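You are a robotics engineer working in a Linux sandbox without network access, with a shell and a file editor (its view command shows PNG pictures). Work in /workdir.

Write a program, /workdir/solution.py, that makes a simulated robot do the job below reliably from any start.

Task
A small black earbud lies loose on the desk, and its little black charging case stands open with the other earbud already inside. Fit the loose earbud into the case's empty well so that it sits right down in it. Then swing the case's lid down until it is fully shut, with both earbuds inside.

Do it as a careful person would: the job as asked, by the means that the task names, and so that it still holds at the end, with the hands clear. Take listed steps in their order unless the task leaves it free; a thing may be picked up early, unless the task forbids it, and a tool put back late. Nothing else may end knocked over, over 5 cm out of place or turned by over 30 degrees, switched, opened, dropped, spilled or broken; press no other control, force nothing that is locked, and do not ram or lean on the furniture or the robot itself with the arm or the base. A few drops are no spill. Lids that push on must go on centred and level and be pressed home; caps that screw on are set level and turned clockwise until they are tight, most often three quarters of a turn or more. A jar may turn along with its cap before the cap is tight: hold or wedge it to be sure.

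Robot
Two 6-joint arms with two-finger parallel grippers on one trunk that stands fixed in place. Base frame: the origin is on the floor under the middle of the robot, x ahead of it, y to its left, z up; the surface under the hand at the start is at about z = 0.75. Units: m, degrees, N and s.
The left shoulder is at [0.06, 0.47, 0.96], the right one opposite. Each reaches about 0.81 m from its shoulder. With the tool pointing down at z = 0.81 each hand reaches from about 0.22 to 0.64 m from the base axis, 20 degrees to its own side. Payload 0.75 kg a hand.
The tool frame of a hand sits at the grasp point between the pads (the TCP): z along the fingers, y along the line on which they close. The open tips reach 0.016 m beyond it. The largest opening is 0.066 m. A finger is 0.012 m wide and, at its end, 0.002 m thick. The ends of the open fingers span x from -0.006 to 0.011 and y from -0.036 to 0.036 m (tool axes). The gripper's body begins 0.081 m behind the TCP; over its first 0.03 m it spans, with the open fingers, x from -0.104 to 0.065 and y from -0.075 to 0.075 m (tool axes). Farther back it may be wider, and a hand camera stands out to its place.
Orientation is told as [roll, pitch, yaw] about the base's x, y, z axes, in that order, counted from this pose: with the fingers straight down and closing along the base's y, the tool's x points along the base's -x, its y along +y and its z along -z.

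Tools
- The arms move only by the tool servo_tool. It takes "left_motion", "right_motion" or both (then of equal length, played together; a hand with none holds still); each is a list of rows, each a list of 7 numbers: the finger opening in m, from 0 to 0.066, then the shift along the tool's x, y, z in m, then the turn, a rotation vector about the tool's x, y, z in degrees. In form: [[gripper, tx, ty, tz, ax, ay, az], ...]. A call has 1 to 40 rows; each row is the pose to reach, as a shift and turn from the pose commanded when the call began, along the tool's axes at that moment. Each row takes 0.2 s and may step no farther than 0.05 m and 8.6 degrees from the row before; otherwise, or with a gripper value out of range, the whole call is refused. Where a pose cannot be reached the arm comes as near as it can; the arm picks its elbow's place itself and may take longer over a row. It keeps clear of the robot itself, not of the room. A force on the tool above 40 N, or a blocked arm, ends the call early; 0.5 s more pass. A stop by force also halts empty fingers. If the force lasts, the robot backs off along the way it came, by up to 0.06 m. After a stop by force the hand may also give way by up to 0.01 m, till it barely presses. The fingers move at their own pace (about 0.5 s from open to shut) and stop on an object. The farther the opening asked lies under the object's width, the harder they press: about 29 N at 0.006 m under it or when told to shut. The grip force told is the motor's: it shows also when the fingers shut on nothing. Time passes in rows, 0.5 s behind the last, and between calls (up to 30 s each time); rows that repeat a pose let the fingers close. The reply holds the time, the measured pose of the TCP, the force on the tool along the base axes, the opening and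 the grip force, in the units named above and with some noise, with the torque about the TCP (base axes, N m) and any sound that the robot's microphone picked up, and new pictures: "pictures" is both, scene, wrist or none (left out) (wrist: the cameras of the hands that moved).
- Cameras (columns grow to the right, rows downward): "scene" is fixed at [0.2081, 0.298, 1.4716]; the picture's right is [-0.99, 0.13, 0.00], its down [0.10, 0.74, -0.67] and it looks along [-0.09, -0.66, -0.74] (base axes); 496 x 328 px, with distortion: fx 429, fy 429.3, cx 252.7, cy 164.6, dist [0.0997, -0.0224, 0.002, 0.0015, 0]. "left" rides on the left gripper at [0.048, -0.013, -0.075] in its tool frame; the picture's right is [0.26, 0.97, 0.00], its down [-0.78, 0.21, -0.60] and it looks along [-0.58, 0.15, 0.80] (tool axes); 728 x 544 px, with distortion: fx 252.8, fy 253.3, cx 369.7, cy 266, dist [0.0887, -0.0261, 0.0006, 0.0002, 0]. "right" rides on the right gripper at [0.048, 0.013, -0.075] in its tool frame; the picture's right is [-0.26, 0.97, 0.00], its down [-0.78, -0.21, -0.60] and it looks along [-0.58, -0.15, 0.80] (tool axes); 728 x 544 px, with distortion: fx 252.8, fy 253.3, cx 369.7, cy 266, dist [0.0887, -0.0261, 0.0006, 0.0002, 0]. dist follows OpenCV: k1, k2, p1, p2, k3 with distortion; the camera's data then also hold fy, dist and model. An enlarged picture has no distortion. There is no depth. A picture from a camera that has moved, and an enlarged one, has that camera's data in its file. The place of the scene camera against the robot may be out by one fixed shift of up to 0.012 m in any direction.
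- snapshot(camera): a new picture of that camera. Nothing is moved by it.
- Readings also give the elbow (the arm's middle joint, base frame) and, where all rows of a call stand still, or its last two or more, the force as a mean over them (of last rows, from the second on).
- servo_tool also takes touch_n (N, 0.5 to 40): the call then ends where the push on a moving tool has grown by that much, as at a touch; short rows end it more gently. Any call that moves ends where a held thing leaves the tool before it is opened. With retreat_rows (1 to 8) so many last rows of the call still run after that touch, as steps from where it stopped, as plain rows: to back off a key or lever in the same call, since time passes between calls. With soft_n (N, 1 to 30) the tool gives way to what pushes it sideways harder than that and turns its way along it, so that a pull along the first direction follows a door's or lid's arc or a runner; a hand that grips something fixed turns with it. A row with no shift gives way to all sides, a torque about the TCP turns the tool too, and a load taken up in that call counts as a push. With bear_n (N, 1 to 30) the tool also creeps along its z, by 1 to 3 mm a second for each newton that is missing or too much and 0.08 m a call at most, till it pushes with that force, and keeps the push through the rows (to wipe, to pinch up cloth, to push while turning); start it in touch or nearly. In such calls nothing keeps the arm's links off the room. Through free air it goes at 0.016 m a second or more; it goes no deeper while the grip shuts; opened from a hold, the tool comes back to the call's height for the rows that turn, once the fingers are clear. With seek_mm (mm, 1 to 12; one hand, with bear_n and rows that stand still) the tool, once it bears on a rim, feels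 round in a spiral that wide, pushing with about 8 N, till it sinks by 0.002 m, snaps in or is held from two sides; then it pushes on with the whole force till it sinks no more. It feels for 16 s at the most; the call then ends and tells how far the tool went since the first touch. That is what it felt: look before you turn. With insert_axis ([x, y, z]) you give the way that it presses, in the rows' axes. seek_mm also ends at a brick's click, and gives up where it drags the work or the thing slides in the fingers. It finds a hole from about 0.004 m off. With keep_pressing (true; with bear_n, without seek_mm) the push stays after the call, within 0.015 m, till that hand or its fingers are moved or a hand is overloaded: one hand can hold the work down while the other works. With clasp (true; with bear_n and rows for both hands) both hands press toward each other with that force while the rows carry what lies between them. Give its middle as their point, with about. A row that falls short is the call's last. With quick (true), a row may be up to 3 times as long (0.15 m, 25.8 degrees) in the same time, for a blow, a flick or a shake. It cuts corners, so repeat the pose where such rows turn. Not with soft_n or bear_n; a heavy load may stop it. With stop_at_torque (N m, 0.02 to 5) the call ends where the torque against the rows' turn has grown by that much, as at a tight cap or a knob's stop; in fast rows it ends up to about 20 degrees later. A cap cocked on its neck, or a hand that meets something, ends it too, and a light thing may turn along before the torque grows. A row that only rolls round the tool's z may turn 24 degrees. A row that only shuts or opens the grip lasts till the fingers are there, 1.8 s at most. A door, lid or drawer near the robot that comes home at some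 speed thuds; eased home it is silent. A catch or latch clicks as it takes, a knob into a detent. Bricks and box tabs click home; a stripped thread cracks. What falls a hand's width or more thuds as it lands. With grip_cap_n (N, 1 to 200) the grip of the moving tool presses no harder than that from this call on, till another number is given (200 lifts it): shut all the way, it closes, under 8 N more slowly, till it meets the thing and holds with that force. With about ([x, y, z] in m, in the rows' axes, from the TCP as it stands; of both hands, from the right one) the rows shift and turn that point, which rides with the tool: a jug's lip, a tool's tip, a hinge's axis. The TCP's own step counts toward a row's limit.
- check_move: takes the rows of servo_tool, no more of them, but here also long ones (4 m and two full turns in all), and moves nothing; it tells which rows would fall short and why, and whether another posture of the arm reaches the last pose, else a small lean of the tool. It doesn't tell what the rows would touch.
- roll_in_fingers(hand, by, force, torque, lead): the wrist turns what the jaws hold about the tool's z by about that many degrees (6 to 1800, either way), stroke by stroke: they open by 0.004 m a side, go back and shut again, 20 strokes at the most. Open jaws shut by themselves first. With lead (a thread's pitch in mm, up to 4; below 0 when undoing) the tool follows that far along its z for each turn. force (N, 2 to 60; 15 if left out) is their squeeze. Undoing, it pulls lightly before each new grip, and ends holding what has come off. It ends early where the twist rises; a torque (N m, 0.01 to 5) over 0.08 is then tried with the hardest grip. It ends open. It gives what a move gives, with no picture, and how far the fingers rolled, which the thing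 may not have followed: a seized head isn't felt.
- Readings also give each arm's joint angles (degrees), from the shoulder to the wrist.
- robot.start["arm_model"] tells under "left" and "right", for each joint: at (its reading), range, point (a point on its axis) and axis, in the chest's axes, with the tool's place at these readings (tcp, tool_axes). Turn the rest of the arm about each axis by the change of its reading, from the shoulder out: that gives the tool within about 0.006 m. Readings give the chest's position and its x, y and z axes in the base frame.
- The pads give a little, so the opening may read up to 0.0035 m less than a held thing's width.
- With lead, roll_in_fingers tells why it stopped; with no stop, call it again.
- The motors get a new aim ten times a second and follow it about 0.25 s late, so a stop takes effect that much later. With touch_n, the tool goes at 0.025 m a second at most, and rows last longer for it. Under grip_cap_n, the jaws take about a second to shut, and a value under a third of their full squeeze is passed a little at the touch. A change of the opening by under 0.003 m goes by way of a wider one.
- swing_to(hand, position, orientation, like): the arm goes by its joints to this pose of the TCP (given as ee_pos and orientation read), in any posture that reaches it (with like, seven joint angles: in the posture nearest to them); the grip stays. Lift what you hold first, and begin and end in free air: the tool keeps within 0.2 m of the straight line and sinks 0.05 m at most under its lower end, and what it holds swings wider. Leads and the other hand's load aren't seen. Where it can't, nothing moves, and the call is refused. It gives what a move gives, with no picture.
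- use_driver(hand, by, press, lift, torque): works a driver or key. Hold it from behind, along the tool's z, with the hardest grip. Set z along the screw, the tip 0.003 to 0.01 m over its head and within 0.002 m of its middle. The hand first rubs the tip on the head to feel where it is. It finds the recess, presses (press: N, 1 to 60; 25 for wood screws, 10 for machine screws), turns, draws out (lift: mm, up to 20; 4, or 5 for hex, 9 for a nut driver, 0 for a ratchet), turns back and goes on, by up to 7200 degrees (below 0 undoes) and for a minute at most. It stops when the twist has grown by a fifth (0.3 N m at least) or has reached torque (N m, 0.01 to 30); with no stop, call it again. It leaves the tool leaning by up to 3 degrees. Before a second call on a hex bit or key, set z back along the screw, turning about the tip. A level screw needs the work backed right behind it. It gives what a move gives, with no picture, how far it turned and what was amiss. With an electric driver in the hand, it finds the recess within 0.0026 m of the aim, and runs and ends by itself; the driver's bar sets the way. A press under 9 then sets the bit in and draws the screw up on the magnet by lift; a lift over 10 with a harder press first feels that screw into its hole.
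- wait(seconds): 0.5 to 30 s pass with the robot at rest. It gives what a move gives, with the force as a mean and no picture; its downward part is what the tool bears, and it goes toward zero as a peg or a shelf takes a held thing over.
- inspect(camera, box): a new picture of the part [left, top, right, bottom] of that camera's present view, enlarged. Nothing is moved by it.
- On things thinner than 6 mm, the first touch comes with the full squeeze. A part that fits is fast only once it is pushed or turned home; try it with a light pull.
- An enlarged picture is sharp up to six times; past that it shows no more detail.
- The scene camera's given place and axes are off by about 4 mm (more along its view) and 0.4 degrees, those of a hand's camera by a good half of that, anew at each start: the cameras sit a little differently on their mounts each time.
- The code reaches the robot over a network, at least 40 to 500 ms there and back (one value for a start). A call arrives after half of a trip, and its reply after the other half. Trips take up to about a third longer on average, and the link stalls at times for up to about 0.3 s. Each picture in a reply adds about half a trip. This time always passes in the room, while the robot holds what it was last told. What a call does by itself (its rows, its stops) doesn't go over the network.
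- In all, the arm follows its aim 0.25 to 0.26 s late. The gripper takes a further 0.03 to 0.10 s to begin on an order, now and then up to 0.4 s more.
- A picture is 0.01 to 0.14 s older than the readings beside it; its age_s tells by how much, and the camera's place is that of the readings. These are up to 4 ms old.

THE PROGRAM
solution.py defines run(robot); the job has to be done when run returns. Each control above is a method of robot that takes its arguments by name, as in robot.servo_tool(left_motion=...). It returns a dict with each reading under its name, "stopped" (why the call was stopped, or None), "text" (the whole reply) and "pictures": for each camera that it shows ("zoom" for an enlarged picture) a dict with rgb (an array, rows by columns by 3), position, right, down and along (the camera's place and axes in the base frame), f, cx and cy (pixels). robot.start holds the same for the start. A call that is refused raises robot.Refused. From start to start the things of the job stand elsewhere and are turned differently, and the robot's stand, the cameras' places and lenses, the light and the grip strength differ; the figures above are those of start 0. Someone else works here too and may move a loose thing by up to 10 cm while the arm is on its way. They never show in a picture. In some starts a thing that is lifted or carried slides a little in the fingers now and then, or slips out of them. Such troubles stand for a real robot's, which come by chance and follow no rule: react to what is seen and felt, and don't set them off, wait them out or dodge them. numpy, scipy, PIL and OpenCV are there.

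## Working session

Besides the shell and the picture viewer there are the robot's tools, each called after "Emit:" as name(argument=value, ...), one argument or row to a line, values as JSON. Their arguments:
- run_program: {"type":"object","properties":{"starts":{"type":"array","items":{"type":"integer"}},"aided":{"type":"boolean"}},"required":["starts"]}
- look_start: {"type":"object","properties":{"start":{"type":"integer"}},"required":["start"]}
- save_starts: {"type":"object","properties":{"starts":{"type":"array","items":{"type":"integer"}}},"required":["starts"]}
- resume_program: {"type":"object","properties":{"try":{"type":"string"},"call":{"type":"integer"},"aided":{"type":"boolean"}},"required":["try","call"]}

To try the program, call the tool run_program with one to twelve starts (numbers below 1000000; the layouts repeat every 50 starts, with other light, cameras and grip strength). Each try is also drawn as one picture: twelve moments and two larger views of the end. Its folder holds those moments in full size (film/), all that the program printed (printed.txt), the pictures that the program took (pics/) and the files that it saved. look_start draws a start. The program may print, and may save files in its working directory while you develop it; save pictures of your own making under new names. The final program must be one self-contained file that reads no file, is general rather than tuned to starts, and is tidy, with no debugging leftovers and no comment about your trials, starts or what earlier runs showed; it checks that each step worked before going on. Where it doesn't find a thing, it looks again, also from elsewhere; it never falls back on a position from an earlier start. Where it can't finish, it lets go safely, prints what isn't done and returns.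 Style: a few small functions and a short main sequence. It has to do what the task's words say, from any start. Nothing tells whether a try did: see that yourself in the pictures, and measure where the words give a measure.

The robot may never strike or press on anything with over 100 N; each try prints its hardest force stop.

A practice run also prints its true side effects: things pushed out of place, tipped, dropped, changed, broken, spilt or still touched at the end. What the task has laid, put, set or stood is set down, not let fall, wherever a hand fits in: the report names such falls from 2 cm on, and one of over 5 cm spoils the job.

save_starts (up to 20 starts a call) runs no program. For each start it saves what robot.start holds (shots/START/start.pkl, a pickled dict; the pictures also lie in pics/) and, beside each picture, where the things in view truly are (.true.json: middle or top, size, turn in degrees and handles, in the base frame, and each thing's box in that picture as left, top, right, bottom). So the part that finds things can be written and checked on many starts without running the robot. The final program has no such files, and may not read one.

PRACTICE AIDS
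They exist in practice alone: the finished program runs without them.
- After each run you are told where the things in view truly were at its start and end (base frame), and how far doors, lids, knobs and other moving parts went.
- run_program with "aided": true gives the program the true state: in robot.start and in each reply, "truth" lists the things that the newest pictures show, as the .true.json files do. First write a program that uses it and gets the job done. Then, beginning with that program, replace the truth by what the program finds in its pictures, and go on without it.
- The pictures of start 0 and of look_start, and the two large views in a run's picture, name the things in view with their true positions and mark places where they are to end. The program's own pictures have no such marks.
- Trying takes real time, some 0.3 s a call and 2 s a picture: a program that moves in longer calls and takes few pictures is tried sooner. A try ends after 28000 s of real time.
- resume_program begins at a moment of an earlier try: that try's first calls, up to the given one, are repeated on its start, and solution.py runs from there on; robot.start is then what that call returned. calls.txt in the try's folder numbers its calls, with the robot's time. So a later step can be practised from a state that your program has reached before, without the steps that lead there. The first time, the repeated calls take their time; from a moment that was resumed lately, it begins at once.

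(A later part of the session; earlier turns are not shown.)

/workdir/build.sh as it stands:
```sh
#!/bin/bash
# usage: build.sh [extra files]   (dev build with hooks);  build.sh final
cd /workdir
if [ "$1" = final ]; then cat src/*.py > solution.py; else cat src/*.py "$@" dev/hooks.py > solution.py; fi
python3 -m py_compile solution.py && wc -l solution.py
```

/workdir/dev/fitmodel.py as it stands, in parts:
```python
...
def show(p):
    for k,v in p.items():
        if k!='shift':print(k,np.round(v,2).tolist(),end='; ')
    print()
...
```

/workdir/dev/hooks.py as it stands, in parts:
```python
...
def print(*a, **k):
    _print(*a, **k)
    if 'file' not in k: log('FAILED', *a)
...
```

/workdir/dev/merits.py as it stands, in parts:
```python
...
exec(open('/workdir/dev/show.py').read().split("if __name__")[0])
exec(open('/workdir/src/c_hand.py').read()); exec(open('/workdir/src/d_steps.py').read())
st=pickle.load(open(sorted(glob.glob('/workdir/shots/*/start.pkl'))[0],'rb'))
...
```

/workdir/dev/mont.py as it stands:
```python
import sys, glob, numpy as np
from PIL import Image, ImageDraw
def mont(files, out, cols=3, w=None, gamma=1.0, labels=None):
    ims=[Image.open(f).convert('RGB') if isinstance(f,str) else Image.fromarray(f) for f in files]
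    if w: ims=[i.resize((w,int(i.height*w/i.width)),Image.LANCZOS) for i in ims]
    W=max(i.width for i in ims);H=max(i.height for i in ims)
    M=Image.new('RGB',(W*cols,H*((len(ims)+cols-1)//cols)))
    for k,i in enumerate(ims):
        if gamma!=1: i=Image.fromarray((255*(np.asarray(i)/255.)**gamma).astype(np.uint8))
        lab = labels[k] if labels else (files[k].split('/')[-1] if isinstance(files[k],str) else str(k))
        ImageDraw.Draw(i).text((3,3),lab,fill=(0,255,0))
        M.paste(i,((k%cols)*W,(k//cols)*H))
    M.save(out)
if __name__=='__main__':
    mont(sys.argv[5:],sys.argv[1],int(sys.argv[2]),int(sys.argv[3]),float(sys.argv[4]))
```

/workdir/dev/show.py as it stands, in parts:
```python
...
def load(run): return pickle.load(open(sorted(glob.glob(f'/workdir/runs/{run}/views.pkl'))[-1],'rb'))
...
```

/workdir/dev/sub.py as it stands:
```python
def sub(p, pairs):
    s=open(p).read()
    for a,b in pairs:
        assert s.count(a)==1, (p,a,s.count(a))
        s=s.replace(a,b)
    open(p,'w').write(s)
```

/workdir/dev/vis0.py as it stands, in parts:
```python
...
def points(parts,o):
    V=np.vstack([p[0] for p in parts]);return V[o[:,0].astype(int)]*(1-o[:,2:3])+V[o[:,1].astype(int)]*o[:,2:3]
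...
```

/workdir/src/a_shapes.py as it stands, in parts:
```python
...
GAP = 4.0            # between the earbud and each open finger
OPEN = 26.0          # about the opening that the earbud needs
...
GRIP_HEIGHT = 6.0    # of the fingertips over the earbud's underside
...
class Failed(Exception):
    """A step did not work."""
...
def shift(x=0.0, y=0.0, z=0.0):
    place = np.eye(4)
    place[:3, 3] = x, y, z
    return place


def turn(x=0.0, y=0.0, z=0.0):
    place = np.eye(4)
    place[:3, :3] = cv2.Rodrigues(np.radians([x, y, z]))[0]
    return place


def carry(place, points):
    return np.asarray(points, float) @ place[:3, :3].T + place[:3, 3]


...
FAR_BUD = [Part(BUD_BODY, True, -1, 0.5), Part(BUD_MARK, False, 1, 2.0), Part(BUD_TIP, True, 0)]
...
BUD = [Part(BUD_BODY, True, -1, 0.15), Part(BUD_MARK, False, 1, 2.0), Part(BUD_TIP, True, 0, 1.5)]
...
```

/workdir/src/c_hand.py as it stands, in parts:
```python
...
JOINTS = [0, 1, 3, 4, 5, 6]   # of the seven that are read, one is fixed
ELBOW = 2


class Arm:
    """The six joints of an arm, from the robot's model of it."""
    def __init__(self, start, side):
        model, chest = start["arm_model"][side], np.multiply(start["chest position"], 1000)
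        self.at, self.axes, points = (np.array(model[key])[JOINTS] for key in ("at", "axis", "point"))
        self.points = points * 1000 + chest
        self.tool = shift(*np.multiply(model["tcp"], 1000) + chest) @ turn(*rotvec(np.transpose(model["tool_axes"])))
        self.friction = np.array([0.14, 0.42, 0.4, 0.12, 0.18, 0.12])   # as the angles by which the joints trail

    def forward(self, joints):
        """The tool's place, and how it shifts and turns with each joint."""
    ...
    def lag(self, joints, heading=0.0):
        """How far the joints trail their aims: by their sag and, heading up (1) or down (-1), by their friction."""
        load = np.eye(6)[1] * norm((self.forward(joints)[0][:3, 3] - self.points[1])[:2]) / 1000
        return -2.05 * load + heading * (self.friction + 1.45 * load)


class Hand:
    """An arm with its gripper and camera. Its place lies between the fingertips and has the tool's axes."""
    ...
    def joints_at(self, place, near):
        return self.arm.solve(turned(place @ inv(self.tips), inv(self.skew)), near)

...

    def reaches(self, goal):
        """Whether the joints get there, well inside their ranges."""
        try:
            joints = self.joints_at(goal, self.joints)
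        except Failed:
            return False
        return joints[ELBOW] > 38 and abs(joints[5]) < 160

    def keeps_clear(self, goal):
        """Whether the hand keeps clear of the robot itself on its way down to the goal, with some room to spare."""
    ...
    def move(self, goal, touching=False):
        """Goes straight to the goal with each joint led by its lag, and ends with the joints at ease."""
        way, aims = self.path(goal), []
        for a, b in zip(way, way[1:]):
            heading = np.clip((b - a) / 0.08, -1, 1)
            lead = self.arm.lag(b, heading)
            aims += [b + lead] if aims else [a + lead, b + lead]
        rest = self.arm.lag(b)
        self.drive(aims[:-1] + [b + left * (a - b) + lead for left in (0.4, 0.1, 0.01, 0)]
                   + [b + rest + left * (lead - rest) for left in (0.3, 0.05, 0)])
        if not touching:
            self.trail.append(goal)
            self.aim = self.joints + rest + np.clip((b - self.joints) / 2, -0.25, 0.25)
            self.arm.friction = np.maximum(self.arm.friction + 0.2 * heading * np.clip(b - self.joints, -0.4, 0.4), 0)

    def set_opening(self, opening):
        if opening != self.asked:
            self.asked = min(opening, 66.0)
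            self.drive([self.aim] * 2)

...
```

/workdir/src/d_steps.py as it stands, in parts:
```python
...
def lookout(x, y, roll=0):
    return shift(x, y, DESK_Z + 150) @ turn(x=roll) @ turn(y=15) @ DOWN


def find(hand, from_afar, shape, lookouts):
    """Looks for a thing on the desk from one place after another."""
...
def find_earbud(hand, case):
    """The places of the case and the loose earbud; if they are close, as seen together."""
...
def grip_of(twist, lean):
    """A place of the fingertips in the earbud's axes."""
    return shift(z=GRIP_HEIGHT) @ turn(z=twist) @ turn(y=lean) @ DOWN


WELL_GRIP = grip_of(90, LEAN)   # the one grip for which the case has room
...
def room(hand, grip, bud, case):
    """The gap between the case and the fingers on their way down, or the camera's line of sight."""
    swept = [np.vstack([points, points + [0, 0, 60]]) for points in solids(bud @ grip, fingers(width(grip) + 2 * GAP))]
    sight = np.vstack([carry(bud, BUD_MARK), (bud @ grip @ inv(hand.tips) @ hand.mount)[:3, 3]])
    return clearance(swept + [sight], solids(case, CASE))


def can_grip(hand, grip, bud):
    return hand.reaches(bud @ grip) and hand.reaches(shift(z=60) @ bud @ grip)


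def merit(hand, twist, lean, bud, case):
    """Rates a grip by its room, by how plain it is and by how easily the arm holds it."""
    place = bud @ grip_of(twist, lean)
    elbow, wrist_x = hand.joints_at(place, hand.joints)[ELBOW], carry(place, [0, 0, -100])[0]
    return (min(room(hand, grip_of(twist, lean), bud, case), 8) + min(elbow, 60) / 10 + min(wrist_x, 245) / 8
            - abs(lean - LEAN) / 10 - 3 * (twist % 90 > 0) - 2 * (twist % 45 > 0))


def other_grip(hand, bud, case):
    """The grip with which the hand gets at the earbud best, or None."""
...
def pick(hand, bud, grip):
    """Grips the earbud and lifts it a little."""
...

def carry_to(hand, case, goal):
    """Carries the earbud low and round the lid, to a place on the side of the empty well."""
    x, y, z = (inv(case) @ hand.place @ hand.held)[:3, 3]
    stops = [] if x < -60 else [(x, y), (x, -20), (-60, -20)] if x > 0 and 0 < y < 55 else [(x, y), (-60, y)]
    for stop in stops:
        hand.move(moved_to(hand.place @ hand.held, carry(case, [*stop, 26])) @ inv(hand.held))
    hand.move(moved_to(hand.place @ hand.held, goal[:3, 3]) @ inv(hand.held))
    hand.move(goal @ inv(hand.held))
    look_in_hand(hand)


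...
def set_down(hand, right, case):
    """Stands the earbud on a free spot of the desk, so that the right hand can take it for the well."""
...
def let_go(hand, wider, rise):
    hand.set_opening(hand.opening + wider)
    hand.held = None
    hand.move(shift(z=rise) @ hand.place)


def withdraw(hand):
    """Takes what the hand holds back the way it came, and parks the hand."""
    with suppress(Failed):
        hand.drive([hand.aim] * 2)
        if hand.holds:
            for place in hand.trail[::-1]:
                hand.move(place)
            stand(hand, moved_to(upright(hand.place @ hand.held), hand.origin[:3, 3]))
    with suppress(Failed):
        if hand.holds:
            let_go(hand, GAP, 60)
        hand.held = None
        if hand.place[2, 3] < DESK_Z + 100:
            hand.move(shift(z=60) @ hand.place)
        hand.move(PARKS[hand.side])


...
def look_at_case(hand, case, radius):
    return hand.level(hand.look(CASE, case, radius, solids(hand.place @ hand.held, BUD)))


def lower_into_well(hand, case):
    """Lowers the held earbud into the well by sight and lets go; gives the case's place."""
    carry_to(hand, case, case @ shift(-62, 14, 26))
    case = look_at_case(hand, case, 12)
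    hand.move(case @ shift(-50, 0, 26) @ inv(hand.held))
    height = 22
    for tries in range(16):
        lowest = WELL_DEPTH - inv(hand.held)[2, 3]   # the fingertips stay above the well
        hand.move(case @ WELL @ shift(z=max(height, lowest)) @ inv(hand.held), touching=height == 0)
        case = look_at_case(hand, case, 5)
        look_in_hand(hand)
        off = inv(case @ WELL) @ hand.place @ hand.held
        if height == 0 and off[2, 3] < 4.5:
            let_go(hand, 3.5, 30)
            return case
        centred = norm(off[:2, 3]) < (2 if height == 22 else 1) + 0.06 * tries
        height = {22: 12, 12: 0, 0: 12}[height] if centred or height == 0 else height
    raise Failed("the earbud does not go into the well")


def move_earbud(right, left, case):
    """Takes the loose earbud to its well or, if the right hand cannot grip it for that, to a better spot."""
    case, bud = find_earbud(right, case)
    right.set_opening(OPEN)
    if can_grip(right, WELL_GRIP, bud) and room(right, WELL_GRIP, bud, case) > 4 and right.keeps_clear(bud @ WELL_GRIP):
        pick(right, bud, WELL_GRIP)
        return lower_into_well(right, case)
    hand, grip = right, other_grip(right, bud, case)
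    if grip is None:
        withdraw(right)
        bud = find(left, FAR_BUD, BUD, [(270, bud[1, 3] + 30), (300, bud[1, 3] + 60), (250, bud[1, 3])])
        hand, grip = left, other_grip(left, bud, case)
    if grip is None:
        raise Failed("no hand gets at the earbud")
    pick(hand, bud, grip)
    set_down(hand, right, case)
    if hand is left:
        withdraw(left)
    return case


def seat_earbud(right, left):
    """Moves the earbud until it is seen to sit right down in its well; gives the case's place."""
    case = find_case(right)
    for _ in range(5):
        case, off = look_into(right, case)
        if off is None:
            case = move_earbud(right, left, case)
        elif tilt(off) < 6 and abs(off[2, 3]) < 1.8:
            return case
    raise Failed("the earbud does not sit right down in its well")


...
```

```bash
cd /workdir; cat > /tmp/d.py <<'E'
import pickle,re,sys,glob,numpy as np
np.set_printoptions(precision=2,suppress=True,linewidth=200,sign=' ')
rows=[];big=[]
for f in sorted(glob.glob('runs/02[2-9]*/moves.pkl')):
    M=[m for m in pickle.load(open(f,'rb')) if m['side']=='right']
    fr=np.array([m['friction'] for m in M])
    for k,m in enumerate(M):
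        if m['touching']: continue
        e=m['J'][:3]@(m['got']-m['b']); d=m['J'][:3]@(m['b']-m['start'])
        if np.linalg.norm(d)<50: rows.append((m['b'][2],np.linalg.norm(e),m['friction'][1],m['friction'][2]))
        else: big.append((m['b'][2],np.sign(m['b']-m['a'])[1],np.sign(m['b']-m['a'])[2],*(m['got']-m['b'])[1:3]))
    print(f[5:17],'fr1 %.2f..%.2f'%(fr[8:,1].min(),fr[8:,1].max()),'fr2 %.2f..%.2f'%(fr[8:,2].min(),fr[8:,2].max()),end=' || ' if len(rows)%2 else '\n') if fr[8:,1:3].min()<0.12 else 0
r=np.array(rows); print()
for a,b in [(0,45),(45,55),(55,65),(65,80),(80,130)]:
    s=r[(r[:,0]>=a)&(r[:,0]<b)]; print(a,b,len(s),np.percentile(s[:,1],[50,75,90,97,100]))
for a,b in [(0,.1),(.1,.2),(.2,.3),(.3,.5),(.5,2)]:
    s=r[(r[:,2]>=a)&(r[:,2]<b)&(r[:,0]>65)]; print('fr1',a,b,len(s),np.percentile(s[:,1],[50,75,90,97,100]) if len(s) else '')
B=np.array(big)
for a,b in [(0,55),(55,80),(80,105),(105,140)]:
    s=B[(B[:,0]>=a)&(B[:,0]<b)]
    print('big',a,b,*['j%d h%+d n%d %.2f+-%.2f |'%(j,h,(s[:,j]==h).sum(),s[s[:,j]==h,2+j].mean(),s[s[:,j]==h,2+j].std()) for j in (1,2) for h in (1,-1) if (s[:,j]==h).sum()>1])
E
python3 /tmp/d.py
```

```text
023_start12/ fr1 0.15..0.60 fr2 0.11..0.45 || 023_start39/ fr1 0.20..0.47 fr2 0.12..0.44 || Traceback (most recent call last):
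  File "/tmp/d.py", line 12, in <module>
    print(f[5:17],'fr1 %.2f..%.2f'%(fr[8:,1].min(),fr[8:,1].max()),'fr2 %.2f..%.2f'%(fr[8:,2].min(),fr[8:,2].max()),end=' || ' if len(rows)%2 else '\n') if fr[8:,1:3].min()<0.12 else 0
                                                                                                                                                            ~~^^^^^^^^
IndexError: too many indices for array: array is 1-dimensional, but 2 were indexed
```

```bash
cd /workdir; sed -i "s/^    fr=np.array/    if len(M)<10: continue\n    fr=np.array/" /tmp/d.py; python3 /tmp/d.py
```

```text
023_start12/ fr1 0.15..0.60 fr2 0.11..0.45 || 023_start39/ fr1 0.20..0.47 fr2 0.12..0.44 || 027_start122 fr1 0.22..0.54 fr2 0.01..0.48
027_start134 fr1 0.25..0.46 fr2 0.11..0.46
028_start201 fr1 0.18..0.38 fr2 0.00..0.37 || 029_start251 fr1 0.00..0.43 fr2 0.00..0.37 || 029_start265 fr1 0.20..0.60 fr2 0.00..0.36

0 45 22 [  2.58   4.85   5.99   8.88  11.96]
45 55 64 [  2.32   4.32   6.35   7.25  10.06]
55 65 36 [ 1.92  2.89  4.39  6.68  9.46]
65 80 107 [ 1.54  1.99  3.11  4.42  7.62]
80 130 1025 [ 1.18  1.6   2.1   2.77  5.48]
fr1 0 0.1 8 [ 1.16  1.54  2.89  4.67  5.44]
fr1 0.1 0.2 6 [ 1.41  1.6   3.4   4.66  5.2 ]
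fr1 0.2 0.3 56 [ 1.51  2.12  3.13  3.82  4.5 ]
fr1 0.3 0.5 855 [ 1.21  1.63  2.14  2.96  7.62]
fr1 0.5 2 207 [ 1.17  1.66  2.04  2.45  2.8 ]
big 0 55 j1 h+1 n18 0.23+-0.24 | j1 h-1 n11 0.56+-1.45 | j2 h+1 n5 -0.38+-0.52 | j2 h-1 n24 0.06+-0.71 |
big 55 80 j1 h+1 n196 -0.01+-0.92 | j1 h-1 n43 0.11+-0.28 | j2 h+1 n47 -0.04+-0.27 | j2 h-1 n192 0.11+-2.20 |
big 80 105 j1 h+1 n250 0.05+-0.46 | j1 h-1 n194 0.14+-1.00 | j2 h+1 n213 -0.10+-1.08 | j2 h-1 n231 0.01+-0.22 |
big 105 140 j1 h+1 n20 0.10+-0.39 | j1 h-1 n130 -0.14+-0.30 | j2 h+1 n112 0.11+-0.22 | j2 h-1 n38 0.14+-0.20 |
```

```bash
cd /workdir; cat > /tmp/d.py <<'E'
import pickle,re,sys,glob,numpy as np
exec(open('/workdir/dev/show.py').read().split("if __name__")[0]); exec(open('/workdir/src/c_hand.py').read())
st=pickle.load(open(sorted(glob.glob('/workdir/shots/*/start.pkl'))[0],'rb')); A=Arm(st,'right'); F0=A.friction.copy()
def load(q): return norm((A.forward(q)[0][:3,3]-A.points[1])[:2])/1000
out=[]
for f in sorted(glob.glob('runs/02[4-9]*/moves.pkl')):
    M=[m for m in pickle.load(open(f,'rb')) if m['side']=='right']
    if len(M)<25: continue
    res=[]
    for j in (1,2):
        X=[];Y=[]
        for p,m in zip(M,M[1:]):
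            h=np.clip((m['b']-m['a'])[j]/0.08,-1,1); e=(m['got']-m['b'])[j]
            if m['touching'] or p['touching'] or abs(e)>2 or abs(h)<1: continue
            X.append([h,load(m['b'])-load(m['start'])]); Y.append(e-h*(p['friction'][j]-F0[j]))
        X=np.array(X);Y=np.array(Y); c=np.linalg.lstsq(X,Y,rcond=None)[0]
        res+=[F0[j]-c[0],c[1],np.std(Y),np.std(Y-X@c)]
    out.append(res)
    if any(k in f for k in ('251','201','265','122','222')): print(f[5:17],np.array(res))
out=np.array(out); print(len(out)); print(np.percentile(out,[0,10,50,90,100],axis=0))
E
python3 /tmp/d.py
```

```text
024_start122 [ 0.61  2.81  0.31  0.28  0.42 -1.43  0.25  0.22]
027_start122 [ 0.42  0.51  0.18  0.18  0.34 -1.2   0.3   0.25]
028_start201 [ 0.33  0.68  0.21  0.17  0.18 -0.38  0.38  0.3 ]
028_start222 [ 0.37  0.61  0.24  0.23  0.38 -1.23  0.24  0.22]
029_start222 [ 0.44  1.56  0.18  0.16  0.34 -1.45  0.22  0.19]
029_start251 [ 0.2   0.99  0.43  0.34  0.2  -1.3   0.39  0.31]
029_start265 [ 0.46  1.08  0.24  0.23  0.23 -1.23  0.37  0.26]
36
[[ 0.2  -0.68  0.13  0.11  0.18 -3.67  0.12  0.1 ]
 [ 0.38  0.19  0.14  0.13  0.24 -2.09  0.15  0.13]
 [ 0.43  1.19  0.19  0.17  0.38 -1.34  0.22  0.19]
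 [ 0.53  2.65  0.24  0.23  0.46 -0.42  0.33  0.25]
 [ 0.61  3.75  0.43  0.34  0.5   0.08  0.39  0.34]]
```

```bash
cd /workdir; cp -r src dev/src_029; cat > /tmp/e.py <<'E'
exec(open('/workdir/dev/sub.py').read())
sub('/workdir/src/c_hand.py',[
("""ELBOW = 2
""","""ELBOW = 2
FRICTION = np.array([0.14, 0.42, 0.4, 0.12, 0.18, 0.12])   # about the angles by which it makes the joints trail
"""),
("""        self.friction = np.array([0.14, 0.42, 0.4, 0.12, 0.18, 0.12])   # as the angles by which the joints trail
""","""        self.friction = FRICTION
"""),
("""        load = np.eye(6)[1] * norm((self.forward(joints)[0][:3, 3] - self.points[1])[:2]) / 1000
        return -2.05 * load + heading * (self.friction + 1.45 * load)
""","""        reach = norm((self.forward(joints)[0][:3, 3] - self.points[1])[:2]) / 1000
        sag, strain = reach * np.array([[0, -3.1, 1.2, 0, 0, 0], [0, 1.45, 0, 0, 0, 0]])
        return sag + heading * (self.friction + strain)
"""),
("""            self.arm.friction = np.maximum(self.arm.friction + 0.2 * heading * np.clip(b - self.joints, -0.4, 0.4), 0)
""","""            short = heading * np.clip(b - self.joints, -0.4, 0.4)
            self.arm.friction = np.maximum(self.arm.friction + 0.2 * short, FRICTION / 3)
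"""),
('''    def reaches(self, goal):
        """Whether the joints get there, well inside their ranges."""''','''    def reaches(self, goal, bend=38):
        """Whether the joints get there, well inside their ranges and with the elbow bent this much."""'''),
("joints[ELBOW] > 38 and","joints[ELBOW] > bend and"),
])
sub('/workdir/src/d_steps.py',[
("""    return hand.reaches(bud @ grip) and hand""","""    \"\"\"A stretched arm is too unsteady for gripping.\"\"\"
    return hand.reaches(bud @ grip, bend=54) and hand"""),
("min(elbow, 60) / 10","min(elbow, 75) / 10"),
])
E
python3 /tmp/e.py; cat > dev/map.py <<'E'
import sys,pickle,glob
exec(open('/workdir/dev/show.py').read().split("if __name__")[0])
exec(open('/workdir/src/c_hand.py').read()); exec(open('/workdir/src/d_steps.py').read())
st=pickle.load(open(sorted(glob.glob('/workdir/shots/*/start.pkl'))[0],'rb'))
class R: start=st
r=Hand(R,'right'); r.joints=r.joints_at(lookout(270,-30),r.joints)
l=Hand(R,'left'); l.joints=l.joints_at(lookout(270,100),l.joints)
def ok(h,bud): return any(can_grip(h,grip_of(t,le),bud) and carry(bud@grip_of(t,le),[0,0,-100])[0]>238 for t in (0,90,180,270) for le in (12,-12,24,-24,0))
for x in (200,230,260,290,320,345):
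    row=''
    for y in (-120,-60,-30,0,30,60,90,130,180):
        c=''
        for a in (0,22,45,67):
            bud=shift(x,y,750)@turn(z=a); c+='R' if ok(r,bud) else 'L' if ok(l,bud) else '-'
        row+=' '+c
    print(x,row)
E
python3 dev/map.py
```

```text
200  R--- R--- R--- R--- R--- L--- L--- L--- L---
230  RRRR RRRR RRRR RRRR RRRR LRRR LRRL LRLL LLLL
260  RRRR RRRR RRRR RRRR RRRR RRRR RRRR RLLR LLLL
290  RRRR RRRR RRRR RRRR RRRR RRRR RRRR RLRR LLLL
320  RRRR RRRR RRRR RRRR RRRR RRRR RRRR LLLL LLLL
345  RRRR RRRR RRRR RRRR RRRR RRRR RRRR LLLL LLLL
```

```bash
cd /workdir; cat > /tmp/e.py <<'E'
exec(open('/workdir/dev/sub.py').read())
s=open('/workdir/src/d_steps.py').read()
a=s.index('def move_earbud'); b=s.index('def seat_earbud')
s=s[:a]+'''def choose_grip(right, left, bud, case):
    """The hand for the earbud, the earbud's place as that hand sees it, and the grip."""
    right.set_opening(OPEN)
    if can_grip(right, WELL_GRIP, bud) and room(right, WELL_GRIP, bud, case) > 4 and right.keeps_clear(bud @ WELL_GRIP):
        return right, bud, WELL_GRIP
    hand, grip = right, other_grip(right, bud, case)
    if grip is None:
        withdraw(right)
        bud = find(left, FAR_BUD, BUD, [(270, bud[1, 3] + 30), (300, bud[1, 3] + 60), (250, bud[1, 3])])
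        hand, grip = left, other_grip(left, bud, case)
    if grip is None:
        raise Failed("no hand gets at the earbud")
    return hand, bud, grip


def move_earbud(right, left, case):
    """Takes the loose earbud to its well or, if the grip will not do for that, to a spot for a new grip."""
    case, bud = find_earbud(right, case)
    hand, bud, grip = choose_grip(right, left, bud, case)
    pick(hand, bud, grip)
    if grip is WELL_GRIP:
        carry_to(hand, case, case @ shift(-62, 14, 26))
        if grip_height(hand) < GRIP_HEIGHT + 3:
            return lower_into_well(hand, case)
    set_down(hand, right, case)
    if hand is left:
        withdraw(left)
    return case


'''+s[b:]
open('/workdir/src/d_steps.py','w').write(s)
sub('/workdir/src/d_steps.py',[
("""    carry_to(hand, case, case @ shift(-62, 14, 26))
    case = look_at_case(hand, case, 12)
""","""    case = look_at_case(hand, case, 12)
"""),
("WELL_DEPTH - inv(hand.held)[2, 3] ","WELL_DEPTH - grip_height(hand) "),
("""def carry_to(""",'''def grip_height(hand):
    """The height of the fingertips over the held earbud's underside; it grows as the earbud slides."""
    return inv(hand.held)[2, 3]


def carry_to('''),
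("""        if hand.holds:
            let_go(hand, GAP, 60)
        hand.held = None
""","""        if hand.held is not None:   # fingers that seem empty may still pinch the ear tip
            let_go(hand, GAP, 60)
"""),
])
E
python3 /tmp/e.py; sed -n '/^def let_go/,/^# ----/p' src/d_steps.py; ./build.sh
```

```text
def let_go(hand, wider, rise):
    hand.set_opening(hand.opening + wider)
    hand.held = None
    hand.move(shift(z=rise) @ hand.place)


def withdraw(hand):
    """Takes what the hand holds back the way it came, and parks the hand."""
    with suppress(Failed):
        hand.drive([hand.aim] * 2)
        if hand.holds:
            for place in hand.trail[::-1]:
                hand.move(place)
            stand(hand, moved_to(upright(hand.place @ hand.held), hand.origin[:3, 3]))
    with suppress(Failed):
        if hand.held is not None:   # fingers that seem empty may still pinch the ear tip
            let_go(hand, GAP, 60)
        if hand.place[2, 3] < DESK_Z + 100:
            hand.move(shift(z=60) @ hand.place)
        hand.move(PARKS[hand.side])


# ---------------------------------------------------------------- the job
934 solution.py
```

```bash
cd /workdir; cat > /tmp/e.py <<'E'
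exec(open('/workdir/dev/sub.py').read())
sub('/workdir/src/d_steps.py',[
("""    hand.set_opening(hand.opening + wider)
    hand.held = None
""","""    hand.held = None
    hand.set_opening(hand.opening + wider)
"""),
("""            let_go(hand, GAP, 60)
        if hand.place""","""            let_go(hand, GAP, 30)
    with suppress(Failed):
        if hand.place"""),
])
E
python3 /tmp/e.py; ./build.sh
```

```text
935 solution.py
```

Emit:
run_program(
  starts=[265,251,201,222,205,217],
)

```text
start 265: the program ran to its end; ended at 190 s after 103 calls; force stops 0; side effects: none; picture: runs/030_start265/film.png
truly, at the start (base frame, m): left earbud middle [0.322, -0.104, 0.759], turned -1.0 degrees; left earbud well top [0.28, -0.135, 0.754], turned -88.0 degrees; earbud case lid middle [0.309, -0.15, 0.784], turned to 105.0 degrees (shut 0.0, open 105.0); keyboard menu key middle [0.387, -0.038, 0.759], slid to -0.0 (shut 0.0, open 0.002); keyboard right control key middle [0.386, -0.066, 0.759], slid to -0.0 (shut 0.0, open 0.002); keyboard right alt key middle [0.389, -0.01, 0.759], slid to -0.0 (shut 0.0, open 0.002); keyboard left arrow key middle [0.384, -0.093, 0.759], slid to -0.0 (shut 0.0, open 0.002); earbud case middle [0.28, -0.15, 0.759], turned -90.0 degrees; keyboard right shift key middle [0.405, -0.055, 0.759], slid to -0.0 (shut 0.0, open 0.002); keyboard down arrow key middle [0.383, -0.112, 0.759], slid to -0.0 (shut 0.0, open 0.002); right earbud middle [0.28, -0.165, 0.763], turned -90.0 degrees; keyboard slash key middle [0.407, -0.021, 0.759], slid to -0.0 (shut 0.0, open 0.002); keyboard dot key middle [0.408, -0.002, 0.759], slid to -0.0 (shut 0.0, open 0.002); keyboard right arrow key middle [0.382, -0.13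, 0.759], slid to -0.0 (shut 0.0, open 0.002); keyboard comma key middle [0.409, 0.016, 0.759], slid to -0.0 (shut 0.0, open 0.002); keyboard up arrow key middle [0.402, -0.113, 0.759], slid to -0.0 (shut 0.0, open 0.002)
truly, at the end (base frame, m): left earbud middle [0.277, -0.132, 0.763], turned -88.0 degrees; left earbud well top [0.278, -0.131, 0.754], turned -87.0 degrees; earbud case lid middle [0.278, -0.146, 0.777], turned to -0.0 degrees (shut 0.0, open 105.0); left monitor power button middle [0.493, -0.266, 1.101], slid to -0.0 (shut 0.0, open 0.002); cord sleeve middle [0.316, 0.349, 0.758], turned -87.0 degrees; keyboard control key middle [0.4, 0.184, 0.759], slid to -0.0 (shut 0.0, open 0.002); upper mouse button middle [0.474, -0.408, 0.813], slid to -0.0 (shut 0.0, open 0.001); keyboard function key middle [0.398, 0.158, 0.759], slid to -0.0 (shut 0.0, open 0.002); keyboard shift key middle [0.418, 0.176, 0.759], slid to -0.0 (shut 0.0, open 0.002); upright mouse middle [0.448, -0.395, 0.792], turned -102.0 degrees; keyboard keypad enter key middle [0.387, -0.209, 0.759], slid to -0.0 (shut 0.0, open 0.002); keyboard alt key middle [0.397, 0.135, 0.759], slid to -0.0 (shut 0.0, open 0.002); headphone lead middle [0.403, 0.353, 0.758]; keyboard caps lock key middle [0.437, 0.179, 0.759], slid to -0.0 (shut 0.0, open 0.002); keyboard z key middle [0.416, 0.146, 0.759], slid to -0.0 (shut 0.0, open 0.002); keyboard keypad dot key middle [0.379, -0.19, 0.759], slid to -0.0 (shut 0.0, open 0.002)
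truly, parts that move: earbud case lid turns from 0 (shut) to 105 (open) degrees: 105 at the start, -0 to 105 on the way, -0 at the end; keyboard menu key slides from 0 (shut) to 2 (open) mm: -0 at the start, -0 to -0 on the way, -0 at the end; keyboard right control key slides from 0 (shut) to 2 (open) mm: -0 at the start, -0 to -0 on the way, -0 at the end; keyboard right alt key slides from 0 (shut) to 2 (open) mm: -0 at the start, -0 to -0 on the way, -0 at the end; keyboard left arrow key slides from 0 (shut) to 2 (open) mm: -0 at the start, -0 to -0 on the way, -0 at the end; keyboard right shift key slides from 0 (shut) to 2 (open) mm: -0 at the start, -0 to -0 on the way, -0 at the end; keyboard down arrow key slides from 0 (shut) to 2 (open) mm: -0 at the start, -0 to -0 on the way, -0 at the end; keyboard slash key slides from 0 (shut) to 2 (open) mm: -0 at the start, -0 to -0 on the way, -0 at the end
Trouble: the earbud is not to be seen as and where it should be

start 251: the program ran to its end; ended at 225 s after 99 calls; force stops 0; side effects: none; picture: runs/030_start251/film.png
truly, at the start (base frame, m): left earbud middle [0.313, 0.082, 0.759], turned 60.0 degrees; left earbud well top [0.28, -0.135, 0.754], turned -88.0 degrees; earbud case lid middle [0.309, -0.15, 0.784], turned to 105.0 degrees (shut 0.0, open 105.0); upper mouse button middle [0.474, -0.408, 0.813], slid to -0.0 (shut 0.0, open 0.001); keyboard keypad enter key middle [0.387, -0.209, 0.759], slid to -0.0 (shut 0.0, open 0.002); keyboard keypad dot key middle [0.379, -0.19, 0.759], slid to -0.0 (shut 0.0, open 0.002); keyboard keypad three key middle [0.397, -0.191, 0.759], slid to -0.0 (shut 0.0, open 0.002); keyboard keypad plus key middle [0.424, -0.211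, 0.759], slid to -0.0 (shut 0.0, open 0.002); upright mouse middle [0.448, -0.395, 0.792], turned -102.0 degrees; keyboard keypad six key middle [0.416, -0.193, 0.759], slid to -0.0 (shut 0.0, open 0.002); keyboard keypad two key middle [0.398, -0.173, 0.759], slid to -0.0 (shut 0.0, open 0.002); keyboard keypad zero key middle [0.38, -0.163, 0.759], slid to -0.0 (shut 0.0, open 0.002); right earbud middle [0.28, -0.165, 0.763], turned -90.0 degrees; keyboard keypad nine key middle [0.434, -0.194, 0.759], slid to -0.0 (shut 0.0, open 0.002); speaker louder button middle [0.619, -0.282, 0.965], slid to -0.0 (shut 0.0, open 0.001); keyboard keypad minus key middle [0.452, -0.213, 0.759], slid to -0.0 (shut 0.0, open 0.002)
truly, at the end (base frame, m): left earbud middle [0.28, -0.134, 0.763], turned -90.0 degrees; left earbud well top [0.28, -0.134, 0.754], turned -87.0 degrees; earbud case lid middle [0.28, -0.149, 0.777], turned to -0.0 degrees (shut 0.0, open 105.0); cord sleeve middle [0.316, 0.349, 0.758], turned -87.0 degrees; keyboard control key middle [0.4, 0.184, 0.759], slid to -0.0 (shut 0.0, open 0.002); keyboard function key middle [0.398, 0.158, 0.759], slid to -0.0 (shut 0.0, open 0.002); keyboard shift key middle [0.418, 0.176, 0.759], slid to -0.0 (shut 0.0, open 0.002); upright mouse middle [0.448, -0.395, 0.792], turned -102.0 degrees; keyboard keypad enter key middle [0.387, -0.209, 0.759], slid to -0.0 (shut 0.0, open 0.002); keyboard alt key middle [0.397, 0.135, 0.759], slid to -0.0 (shut 0.0, open 0.002); headphone lead middle [0.403, 0.353, 0.758]; keyboard caps lock key middle [0.437, 0.179, 0.759], slid to -0.0 (shut 0.0, open 0.002); keyboard keypad dot key middle [0.379, -0.19, 0.759], slid to -0.0 (shut 0.0, open 0.002); keyboard z key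 middle [0.416, 0.146, 0.759], slid to -0.0 (shut 0.0, open 0.002); right earbud middle [0.28, -0.165, 0.763], turned -86.0 degrees; keyboard keypad three key middle [0.397, -0.191, 0.759], slid to -0.0 (shut 0.0, open 0.002)
truly, parts that move: earbud case lid turns from 0 (shut) to 105 (open) degrees: 105 at the start, -0 to 105 on the way, -0 at the end; upper mouse button slides from 0 (shut) to 1 (open) mm: -0 at the start, -0 to -0 on the way, -0 at the end; keyboard keypad enter key slides from 0 (shut) to 2 (open) mm: -0 at the start, -0 to -0 on the way, -0 at the end; keyboard keypad dot key slides from 0 (shut) to 2 (open) mm: -0 at the start, -0 to -0 on the way, -0 at the end; keyboard keypad three key slides from 0 (shut) to 2 (open) mm: -0 at the start, -0 to -0 on the way, -0 at the end; keyboard keypad plus key slides from 0 (shut) to 2 (open) mm: -0 at the start, -0 to -0 on the way, -0 at the end; keyboard keypad six key slides from 0 (shut) to 2 (open) mm: -0 at the start, -0 to -0 on the way, -0 at the end; keyboard keypad two key slides from 0 (shut) to 2 (open) mm: -0 at the start, -0 to -0 on the way, -0 at the end

start 201: the program ran to its end; ended at 198 s after 111 calls; force stops 0; side effects: none; picture: runs/030_start201/film.png
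truly, at the start (base frame, m): left earbud middle [0.313, 0.082, 0.759], turned 60.0 degrees; left earbud well top [0.28, -0.135, 0.754], turned -88.0 degrees; earbud case lid middle [0.309, -0.15, 0.784], turned to 105.0 degrees (shut 0.0, open 105.0); keyboard right alt key middle [0.389, -0.01, 0.759], slid to -0.0 (shut 0.0, open 0.002); keyboard menu key middle [0.387, -0.038, 0.759], slid to -0.0 (shut 0.0, open 0.002); keyboard right control key middle [0.386, -0.066, 0.759], slid to -0.0 (shut 0.0, open 0.002); keyboard slash key middle [0.407, -0.021, 0.759], slid to -0.0 (shut 0.0, open 0.002); keyboard dot key middle [0.408, -0.002, 0.759], slid to -0.0 (shut 0.0, open 0.002); keyboard comma key middle [0.409, 0.016, 0.759], slid to -0.0 (shut 0.0, open 0.002); keyboard space key middle [0.393, 0.064, 0.759], slid to -0.0 (shut 0.0, open 0.002); keyboard right shift key middle [0.405, -0.055, 0.759], slid to -0.0 (shut 0.0, open 0.002); keyboard m key middle [0.41, 0.035, 0.759], slid to -0.0 (shut 0.0, open 0.002); keyboard left arrow key middle [0.384, -0.093, 0.759], slid to -0.0 (shut 0.0, open 0.002); keyboard n key middle [0.411, 0.053, 0.759], slid to -0.0 (shut 0.0, open 0.002); keyboard semicolon key middle [0.426, -0.012, 0.759], slid to -0.0 (shut 0.0, open 0.002); keyboard quote key middle [0.425, -0.031, 0.759], slid to -0.0 (shut 0.0, open 0.002)
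truly, at the end (base frame, m): left earbud middle [0.273, -0.135, 0.763], turned -87.0 degrees; left earbud well top [0.273, -0.134, 0.754], turned -85.0 degrees; earbud case lid middle [0.274, -0.149, 0.777], turned to -0.0 degrees (shut 0.0, open 105.0); left monitor power button middle [0.493, -0.266, 1.101], slid to -0.0 (shut 0.0, open 0.002); cord sleeve middle [0.316, 0.349, 0.758], turned -87.0 degrees; keyboard control key middle [0.4, 0.184, 0.759], slid to -0.0 (shut 0.0, open 0.002); keyboard function key middle [0.398, 0.158, 0.759], slid to -0.0 (shut 0.0, open 0.002); upright mouse middle [0.448, -0.395, 0.792], turned -102.0 degrees; keyboard shift key middle [0.418, 0.176, 0.759], slid to -0.0 (shut 0.0, open 0.002); keyboard keypad enter key middle [0.387, -0.209, 0.759], slid to -0.0 (shut 0.0, open 0.002); keyboard alt key middle [0.397, 0.135, 0.759], slid to -0.0 (shut 0.0, open 0.002); headphone lead middle [0.403, 0.353, 0.758]; keyboard caps lock key middle [0.437, 0.179, 0.759], slid to -0.0 (shut 0.0, open 0.002); keyboard z key middle [0.416, 0.146, 0.759], slid to -0.0 (shut 0.0, open 0.002); keyboard keypad dot key middle [0.379, -0.19, 0.759], slid to -0.0 (shut 0.0, open 0.002); mouse mat middle [0.446, -0.363, 0.751], turned -94.0 degrees
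truly, parts that move: earbud case lid turns from 0 (shut) to 105 (open) degrees: 105 at the start, -0 to 105 on the way, -0 at the end; keyboard right alt key slides from 0 (shut) to 2 (open) mm: -0 at the start, -0 to -0 on the way, -0 at the end; keyboard menu key slides from 0 (shut) to 2 (open) mm: -0 at the start, -0 to -0 on the way, -0 at the end; keyboard right control key slides from 0 (shut) to 2 (open) mm: -0 at the start, -0 to -0 on the way, -0 at the end; keyboard slash key slides from 0 (shut) to 2 (open) mm: -0 at the start, -0 to -0 on the way, -0 at the end; keyboard dot key slides from 0 (shut) to 2 (open) mm: -0 at the start, -0 to -0 on the way, -0 at the end; keyboard comma key slides from 0 (shut) to 2 (open) mm: -0 at the start, -0 to -0 on the way, -0 at the end; keyboard space key slides from 0 (shut) to 2 (open) mm: -0 at the start, -0 to -0 on the way, -0 at the end

start 222: the program ran to its end; ended at 194 s after 124 calls; force stops 0; side effects: none; picture: runs/030_start222/film.png
truly, at the start (base frame, m): left earbud middle [0.239, 0.085, 0.759], turned -1.0 degrees; left earbud well top [0.28, -0.135, 0.754], turned -88.0 degrees; earbud case lid middle [0.309, -0.15, 0.784], turned to 105.0 degrees (shut 0.0, open 105.0); left monitor middle [0.535, -0.027, 1.23], turned to -0.0 degrees (shut 0.0, open 14.0); keyboard right alt key middle [0.389, -0.01, 0.759], slid to -0.0 (shut 0.0, open 0.002); keyboard menu key middle [0.387, -0.038, 0.759], slid to -0.0 (shut 0.0, open 0.002); keyboard space key middle [0.393, 0.064, 0.759], slid to -0.0 (shut 0.0, open 0.002); upper mouse button middle [0.474, -0.408, 0.813], slid to -0.0 (shut 0.0, open 0.001); right earbud middle [0.28, -0.165, 0.763], turned -90.0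 degrees; keyboard dot key middle [0.408, -0.002, 0.759], slid to -0.0 (shut 0.0, open 0.002); keyboard comma key middle [0.409, 0.016, 0.759], slid to -0.0 (shut 0.0, open 0.002); keyboard slash key middle [0.407, -0.021, 0.759], slid to -0.0 (shut 0.0, open 0.002); keyboard keypad enter key middle [0.387, -0.209, 0.759], slid to -0.0 (shut 0.0, open 0.002); keyboard m key middle [0.41, 0.035, 0.759], slid to -0.0 (shut 0.0, open 0.002); keyboard right control key middle [0.386, -0.066, 0.759], slid to -0.0 (shut 0.0, open 0.002); keyboard n key middle [0.411, 0.053, 0.759], slid to -0.0 (shut 0.0, open 0.002)
truly, at the end (base frame, m): left earbud middle [0.275, -0.136, 0.763], turned -90.0 degrees; left earbud well top [0.275, -0.135, 0.754], turned -89.0 degrees; earbud case lid middle [0.274, -0.15, 0.777], turned to -0.0 degrees (shut 0.0, open 105.0); cord sleeve middle [0.316, 0.349, 0.758], turned -87.0 degrees; keyboard control key middle [0.4, 0.184, 0.759], slid to -0.0 (shut 0.0, open 0.002); keyboard function key middle [0.398, 0.158, 0.759], slid to -0.0 (shut 0.0, open 0.002); keyboard shift key middle [0.418, 0.176, 0.759], slid to -0.0 (shut 0.0, open 0.002); upright mouse middle [0.448, -0.395, 0.792], turned -102.0 degrees; headphone lead middle [0.403, 0.353, 0.758]; keyboard alt key middle [0.397, 0.135, 0.759], slid to -0.0 (shut 0.0, open 0.002); keyboard caps lock key middle [0.437, 0.179, 0.759], slid to -0.0 (shut 0.0, open 0.002); keyboard keypad enter key middle [0.387, -0.209, 0.759], slid to -0.0 (shut 0.0, open 0.002); keyboard z key middle [0.416, 0.146, 0.759], slid to -0.0 (shut 0.0, open 0.002); keyboard keypad dot key middle [0.379, -0.19, 0.759], slid to -0.0 (shut 0.0, open 0.002); keyboard a key middle [0.435, 0.154, 0.759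], slid to -0.0 (shut 0.0, open 0.002); keyboard x key middle [0.415, 0.127, 0.759], slid to -0.0 (shut 0.0, open 0.002)
truly, parts that move: earbud case lid turns from 0 (shut) to 105 (open) degrees: 105 at the start, -0 to 105 on the way, -0 at the end; left monitor turns from 0 (shut) to 14 (open) degrees: -0 at the start, -0 to -0 on the way, -0 at the end; keyboard right alt key slides from 0 (shut) to 2 (open) mm: -0 at the start, -0 to -0 on the way, -0 at the end; keyboard menu key slides from 0 (shut) to 2 (open) mm: -0 at the start, -0 to -0 on the way, -0 at the end; keyboard space key slides from 0 (shut) to 2 (open) mm: -0 at the start, -0 to -0 on the way, -0 at the end; upper mouse button slides from 0 (shut) to 1 (open) mm: -0 at the start, -0 to -0 on the way, -0 at the end; keyboard dot key slides from 0 (shut) to 2 (open) mm: -0 at the start, -0 to -0 on the way, -0 at the end; keyboard comma key slides from 0 (shut) to 2 (open) mm: -0 at the start, -0 to -0 on the way, -0 at the end

start 205: the program ran to its end; ended at 181 s after 107 calls; force stops 0; side effects: none; picture: runs/030_start205/film.png
truly, at the start (base frame, m): left earbud middle [0.262, 0.078, 0.759], turned 175.0 degrees; left earbud well top [0.28, -0.135, 0.754], turned -88.0 degrees; earbud case lid middle [0.309, -0.15, 0.784], turned to 105.0 degrees (shut 0.0, open 105.0); left monitor power button middle [0.493, -0.266, 1.101], slid to -0.0 (shut 0.0, open 0.002); upper mouse button middle [0.474, -0.408, 0.813], slid to -0.0 (shut 0.0, open 0.001); speaker louder button middle [0.619, -0.282, 0.965], slid to -0.0 (shut 0.0, open 0.001); upright mouse middle [0.448, -0.395, 0.792], turned -102.0 degrees; speaker play button middle [0.628, -0.259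, 0.965], slid to -0.0 (shut 0.0, open 0.001); keyboard keypad enter key middle [0.387, -0.209, 0.759], slid to -0.0 (shut 0.0, open 0.002); left monitor middle [0.535, -0.027, 1.23], turned to -0.0 degrees (shut 0.0, open 14.0); mouse mat middle [0.446, -0.363, 0.751], turned -94.0 degrees; keyboard keypad plus key middle [0.424, -0.211, 0.759], slid to -0.0 (shut 0.0, open 0.002); speaker power button middle [0.636, -0.237, 0.965], slid to -0.0 (shut 0.0, open 0.001); keyboard space key middle [0.393, 0.064, 0.759], slid to -0.0 (shut 0.0, open 0.002); keyboard keypad dot key middle [0.379, -0.19, 0.759], slid to -0.0 (shut 0.0, open 0.002); keyboard keypad three key middle [0.397, -0.191, 0.759], slid to -0.0 (shut 0.0, open 0.002)
truly, at the end (base frame, m): left earbud middle [0.277, -0.135, 0.763], turned -90.0 degrees; left earbud well top [0.277, -0.134, 0.754], turned -88.0 degrees; earbud case lid middle [0.277, -0.149, 0.777], turned to -0.0 degrees (shut 0.0, open 105.0); left monitor power button middle [0.493, -0.266, 1.101], slid to -0.0 (shut 0.0, open 0.002); cord sleeve middle [0.316, 0.349, 0.758], turned -87.0 degrees; keyboard control key middle [0.4, 0.184, 0.759], slid to -0.0 (shut 0.0, open 0.002); upper mouse button middle [0.474, -0.408, 0.813], slid to -0.0 (shut 0.0, open 0.001); keyboard function key middle [0.398, 0.158, 0.759], slid to -0.0 (shut 0.0, open 0.002); keyboard shift key middle [0.418, 0.176, 0.759], slid to -0.0 (shut 0.0, open 0.002); upright mouse middle [0.448, -0.395, 0.792], turned -102.0 degrees; keyboard keypad enter key middle [0.387, -0.209, 0.759], slid to -0.0 (shut 0.0, open 0.002); headphone lead middle [0.403, 0.353, 0.758]; keyboard alt key middle [0.397, 0.135, 0.759], slid to -0.0 (shut 0.0, open 0.002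); keyboard caps lock key middle [0.437, 0.179, 0.759], slid to -0.0 (shut 0.0, open 0.002); keyboard keypad dot key middle [0.379, -0.19, 0.759], slid to -0.0 (shut 0.0, open 0.002); keyboard z key middle [0.416, 0.146, 0.759], slid to -0.0 (shut 0.0, open 0.002)
truly, parts that move: earbud case lid turns from 0 (shut) to 105 (open) degrees: 105 at the start, -0 to 105 on the way, -0 at the end; left monitor power button slides from 0 (shut) to 2 (open) mm: -0 at the start, -0 to -0 on the way, -0 at the end; upper mouse button slides from 0 (shut) to 1 (open) mm: -0 at the start, -0 to -0 on the way, -0 at the end; speaker louder button slides from 0 (shut) to 1 (open) mm: -0 at the start, -0 to -0 on the way, -0 at the end; speaker play button slides from 0 (shut) to 1 (open) mm: -0 at the start, -0 to -0 on the way, -0 at the end; keyboard keypad enter key slides from 0 (shut) to 2 (open) mm: -0 at the start, -0 to -0 on the way, -0 at the end; left monitor turns from 0 (shut) to 14 (open) degrees: -0 at the start, -0 to -0 on the way, -0 at the end; keyboard keypad plus key slides from 0 (shut) to 2 (open) mm: -0 at the start, -0 to -0 on the way, -0 at the end

start 217: the program ran to its end; ended at 195 s after 100 calls; force stops 0; side effects: none; picture: runs/030_start217/film.png
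truly, at the start (base frame, m): left earbud middle [0.24, -0.177, 0.759], turned -178.0 degrees; left earbud well top [0.28, -0.185, 0.754], turned -88.0 degrees; earbud case lid middle [0.309, -0.2, 0.784], turned to 105.0 degrees (shut 0.0, open 105.0); left monitor power button middle [0.493, -0.316, 1.101], slid to -0.0 (shut 0.0, open 0.002); keyboard space key middle [0.393, 0.014, 0.759], slid to -0.0 (shut 0.0, open 0.002); keyboard right alt key middle [0.389, -0.06, 0.759], slid to -0.0 (shut 0.0, open 0.002); keyboard m key middle [0.41, -0.015, 0.759], slid to -0.0 (shut 0.0, open 0.002); keyboard comma key middle [0.409, -0.034, 0.759], slid to -0.0 (shut 0.0, open 0.002); keyboard menu key middle [0.387, -0.088, 0.759], slid to -0.0 (shut 0.0, open 0.002); keyboard n key middle [0.411, 0.003, 0.759], slid to -0.0 (shut 0.0, open 0.002); keyboard dot key middle [0.408, -0.052, 0.759], slid to -0.0 (shut 0.0, open 0.002); keyboard b key middle [0.412, 0.022, 0.759], slid to -0.0 (shut 0.0, open 0.002); keyboard slash key middle [0.407, -0.071, 0.759], slid to -0.0 (shut 0.0, open 0.002); keyboard v key middle [0.413, 0.04, 0.759], slid to -0.0 (shut 0.0, open 0.002); keyboard k key middle [0.428, -0.025, 0.759], slid to -0.0 (shut 0.0, open 0.002); keyboard right control key middle [0.386, -0.116, 0.759], slid to -0.0 (shut 0.0, open 0.002)
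truly, at the end (base frame, m): left earbud middle [0.275, -0.184, 0.763], turned -90.0 degrees; left earbud well top [0.274, -0.183, 0.754], turned -88.0 degrees; earbud case lid middle [0.274, -0.198, 0.777], turned to -0.0 degrees (shut 0.0, open 105.0); cord sleeve middle [0.316, 0.299, 0.758], turned -87.0 degrees; keyboard keypad enter key middle [0.387, -0.259, 0.759], slid to -0.0 (shut 0.0, open 0.002); right earbud middle [0.273, -0.212, 0.763], turned -88.0 degrees; headphone lead middle [0.403, 0.303, 0.758]; keyboard keypad dot key middle [0.379, -0.24, 0.759], slid to -0.0 (shut 0.0, open 0.002); keyboard keypad three key middle [0.397, -0.241, 0.759], slid to -0.0 (shut 0.0, open 0.002); earbud case middle [0.274, -0.198, 0.759], turned -90.0 degrees; keyboard keypad zero key middle [0.38, -0.213, 0.759], slid to -0.0 (shut 0.0, open 0.002); keyboard keypad plus key middle [0.424, -0.261, 0.759], slid to -0.0 (shut 0.0, open 0.002); keyboard keypad two key middle [0.398, -0.223, 0.759], slid to -0.0 (shut 0.0, open 0.002); keyboard keypad six key middle [0.416, -0.242, 0.759], slid to -0.0 (shut 0.0, open 0.002); keyboard control key middle [0.4, 0.134, 0.759], slid to -0.0 (shut 0.0, open 0.002); keyboard keypad five key middle [0.417, -0.224, 0.759], slid to -0.0 (shut 0.0, open 0.002)
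truly, parts that move: earbud case lid turns from 0 (shut) to 105 (open) degrees: 105 at the start, -0 to 105 on the way, -0 at the end; left monitor power button slides from 0 (shut) to 2 (open) mm: -0 at the start, -0 to -0 on the way, -0 at the end; keyboard space key slides from 0 (shut) to 2 (open) mm: -0 at the start, -0 to -0 on the way, -0 at the end; keyboard right alt key slides from 0 (shut) to 2 (open) mm: -0 at the start, -0 to -0 on the way, -0 at the end; keyboard m key slides from 0 (shut) to 2 (open) mm: -0 at the start, -0 to -0 on the way, -0 at the end; keyboard comma key slides from 0 (shut) to 2 (open) mm: -0 at the start, -0 to -0 on the way, -0 at the end; keyboard menu key slides from 0 (shut) to 2 (open) mm: -0 at the start, -0 to -0 on the way, -0 at the end; keyboard n key slides from 0 (shut) to 2 (open) mm: -0 at the start, -0 to -0 on the way, -0 at the end
Trouble: the earbud is not to be seen as and where it should be
```

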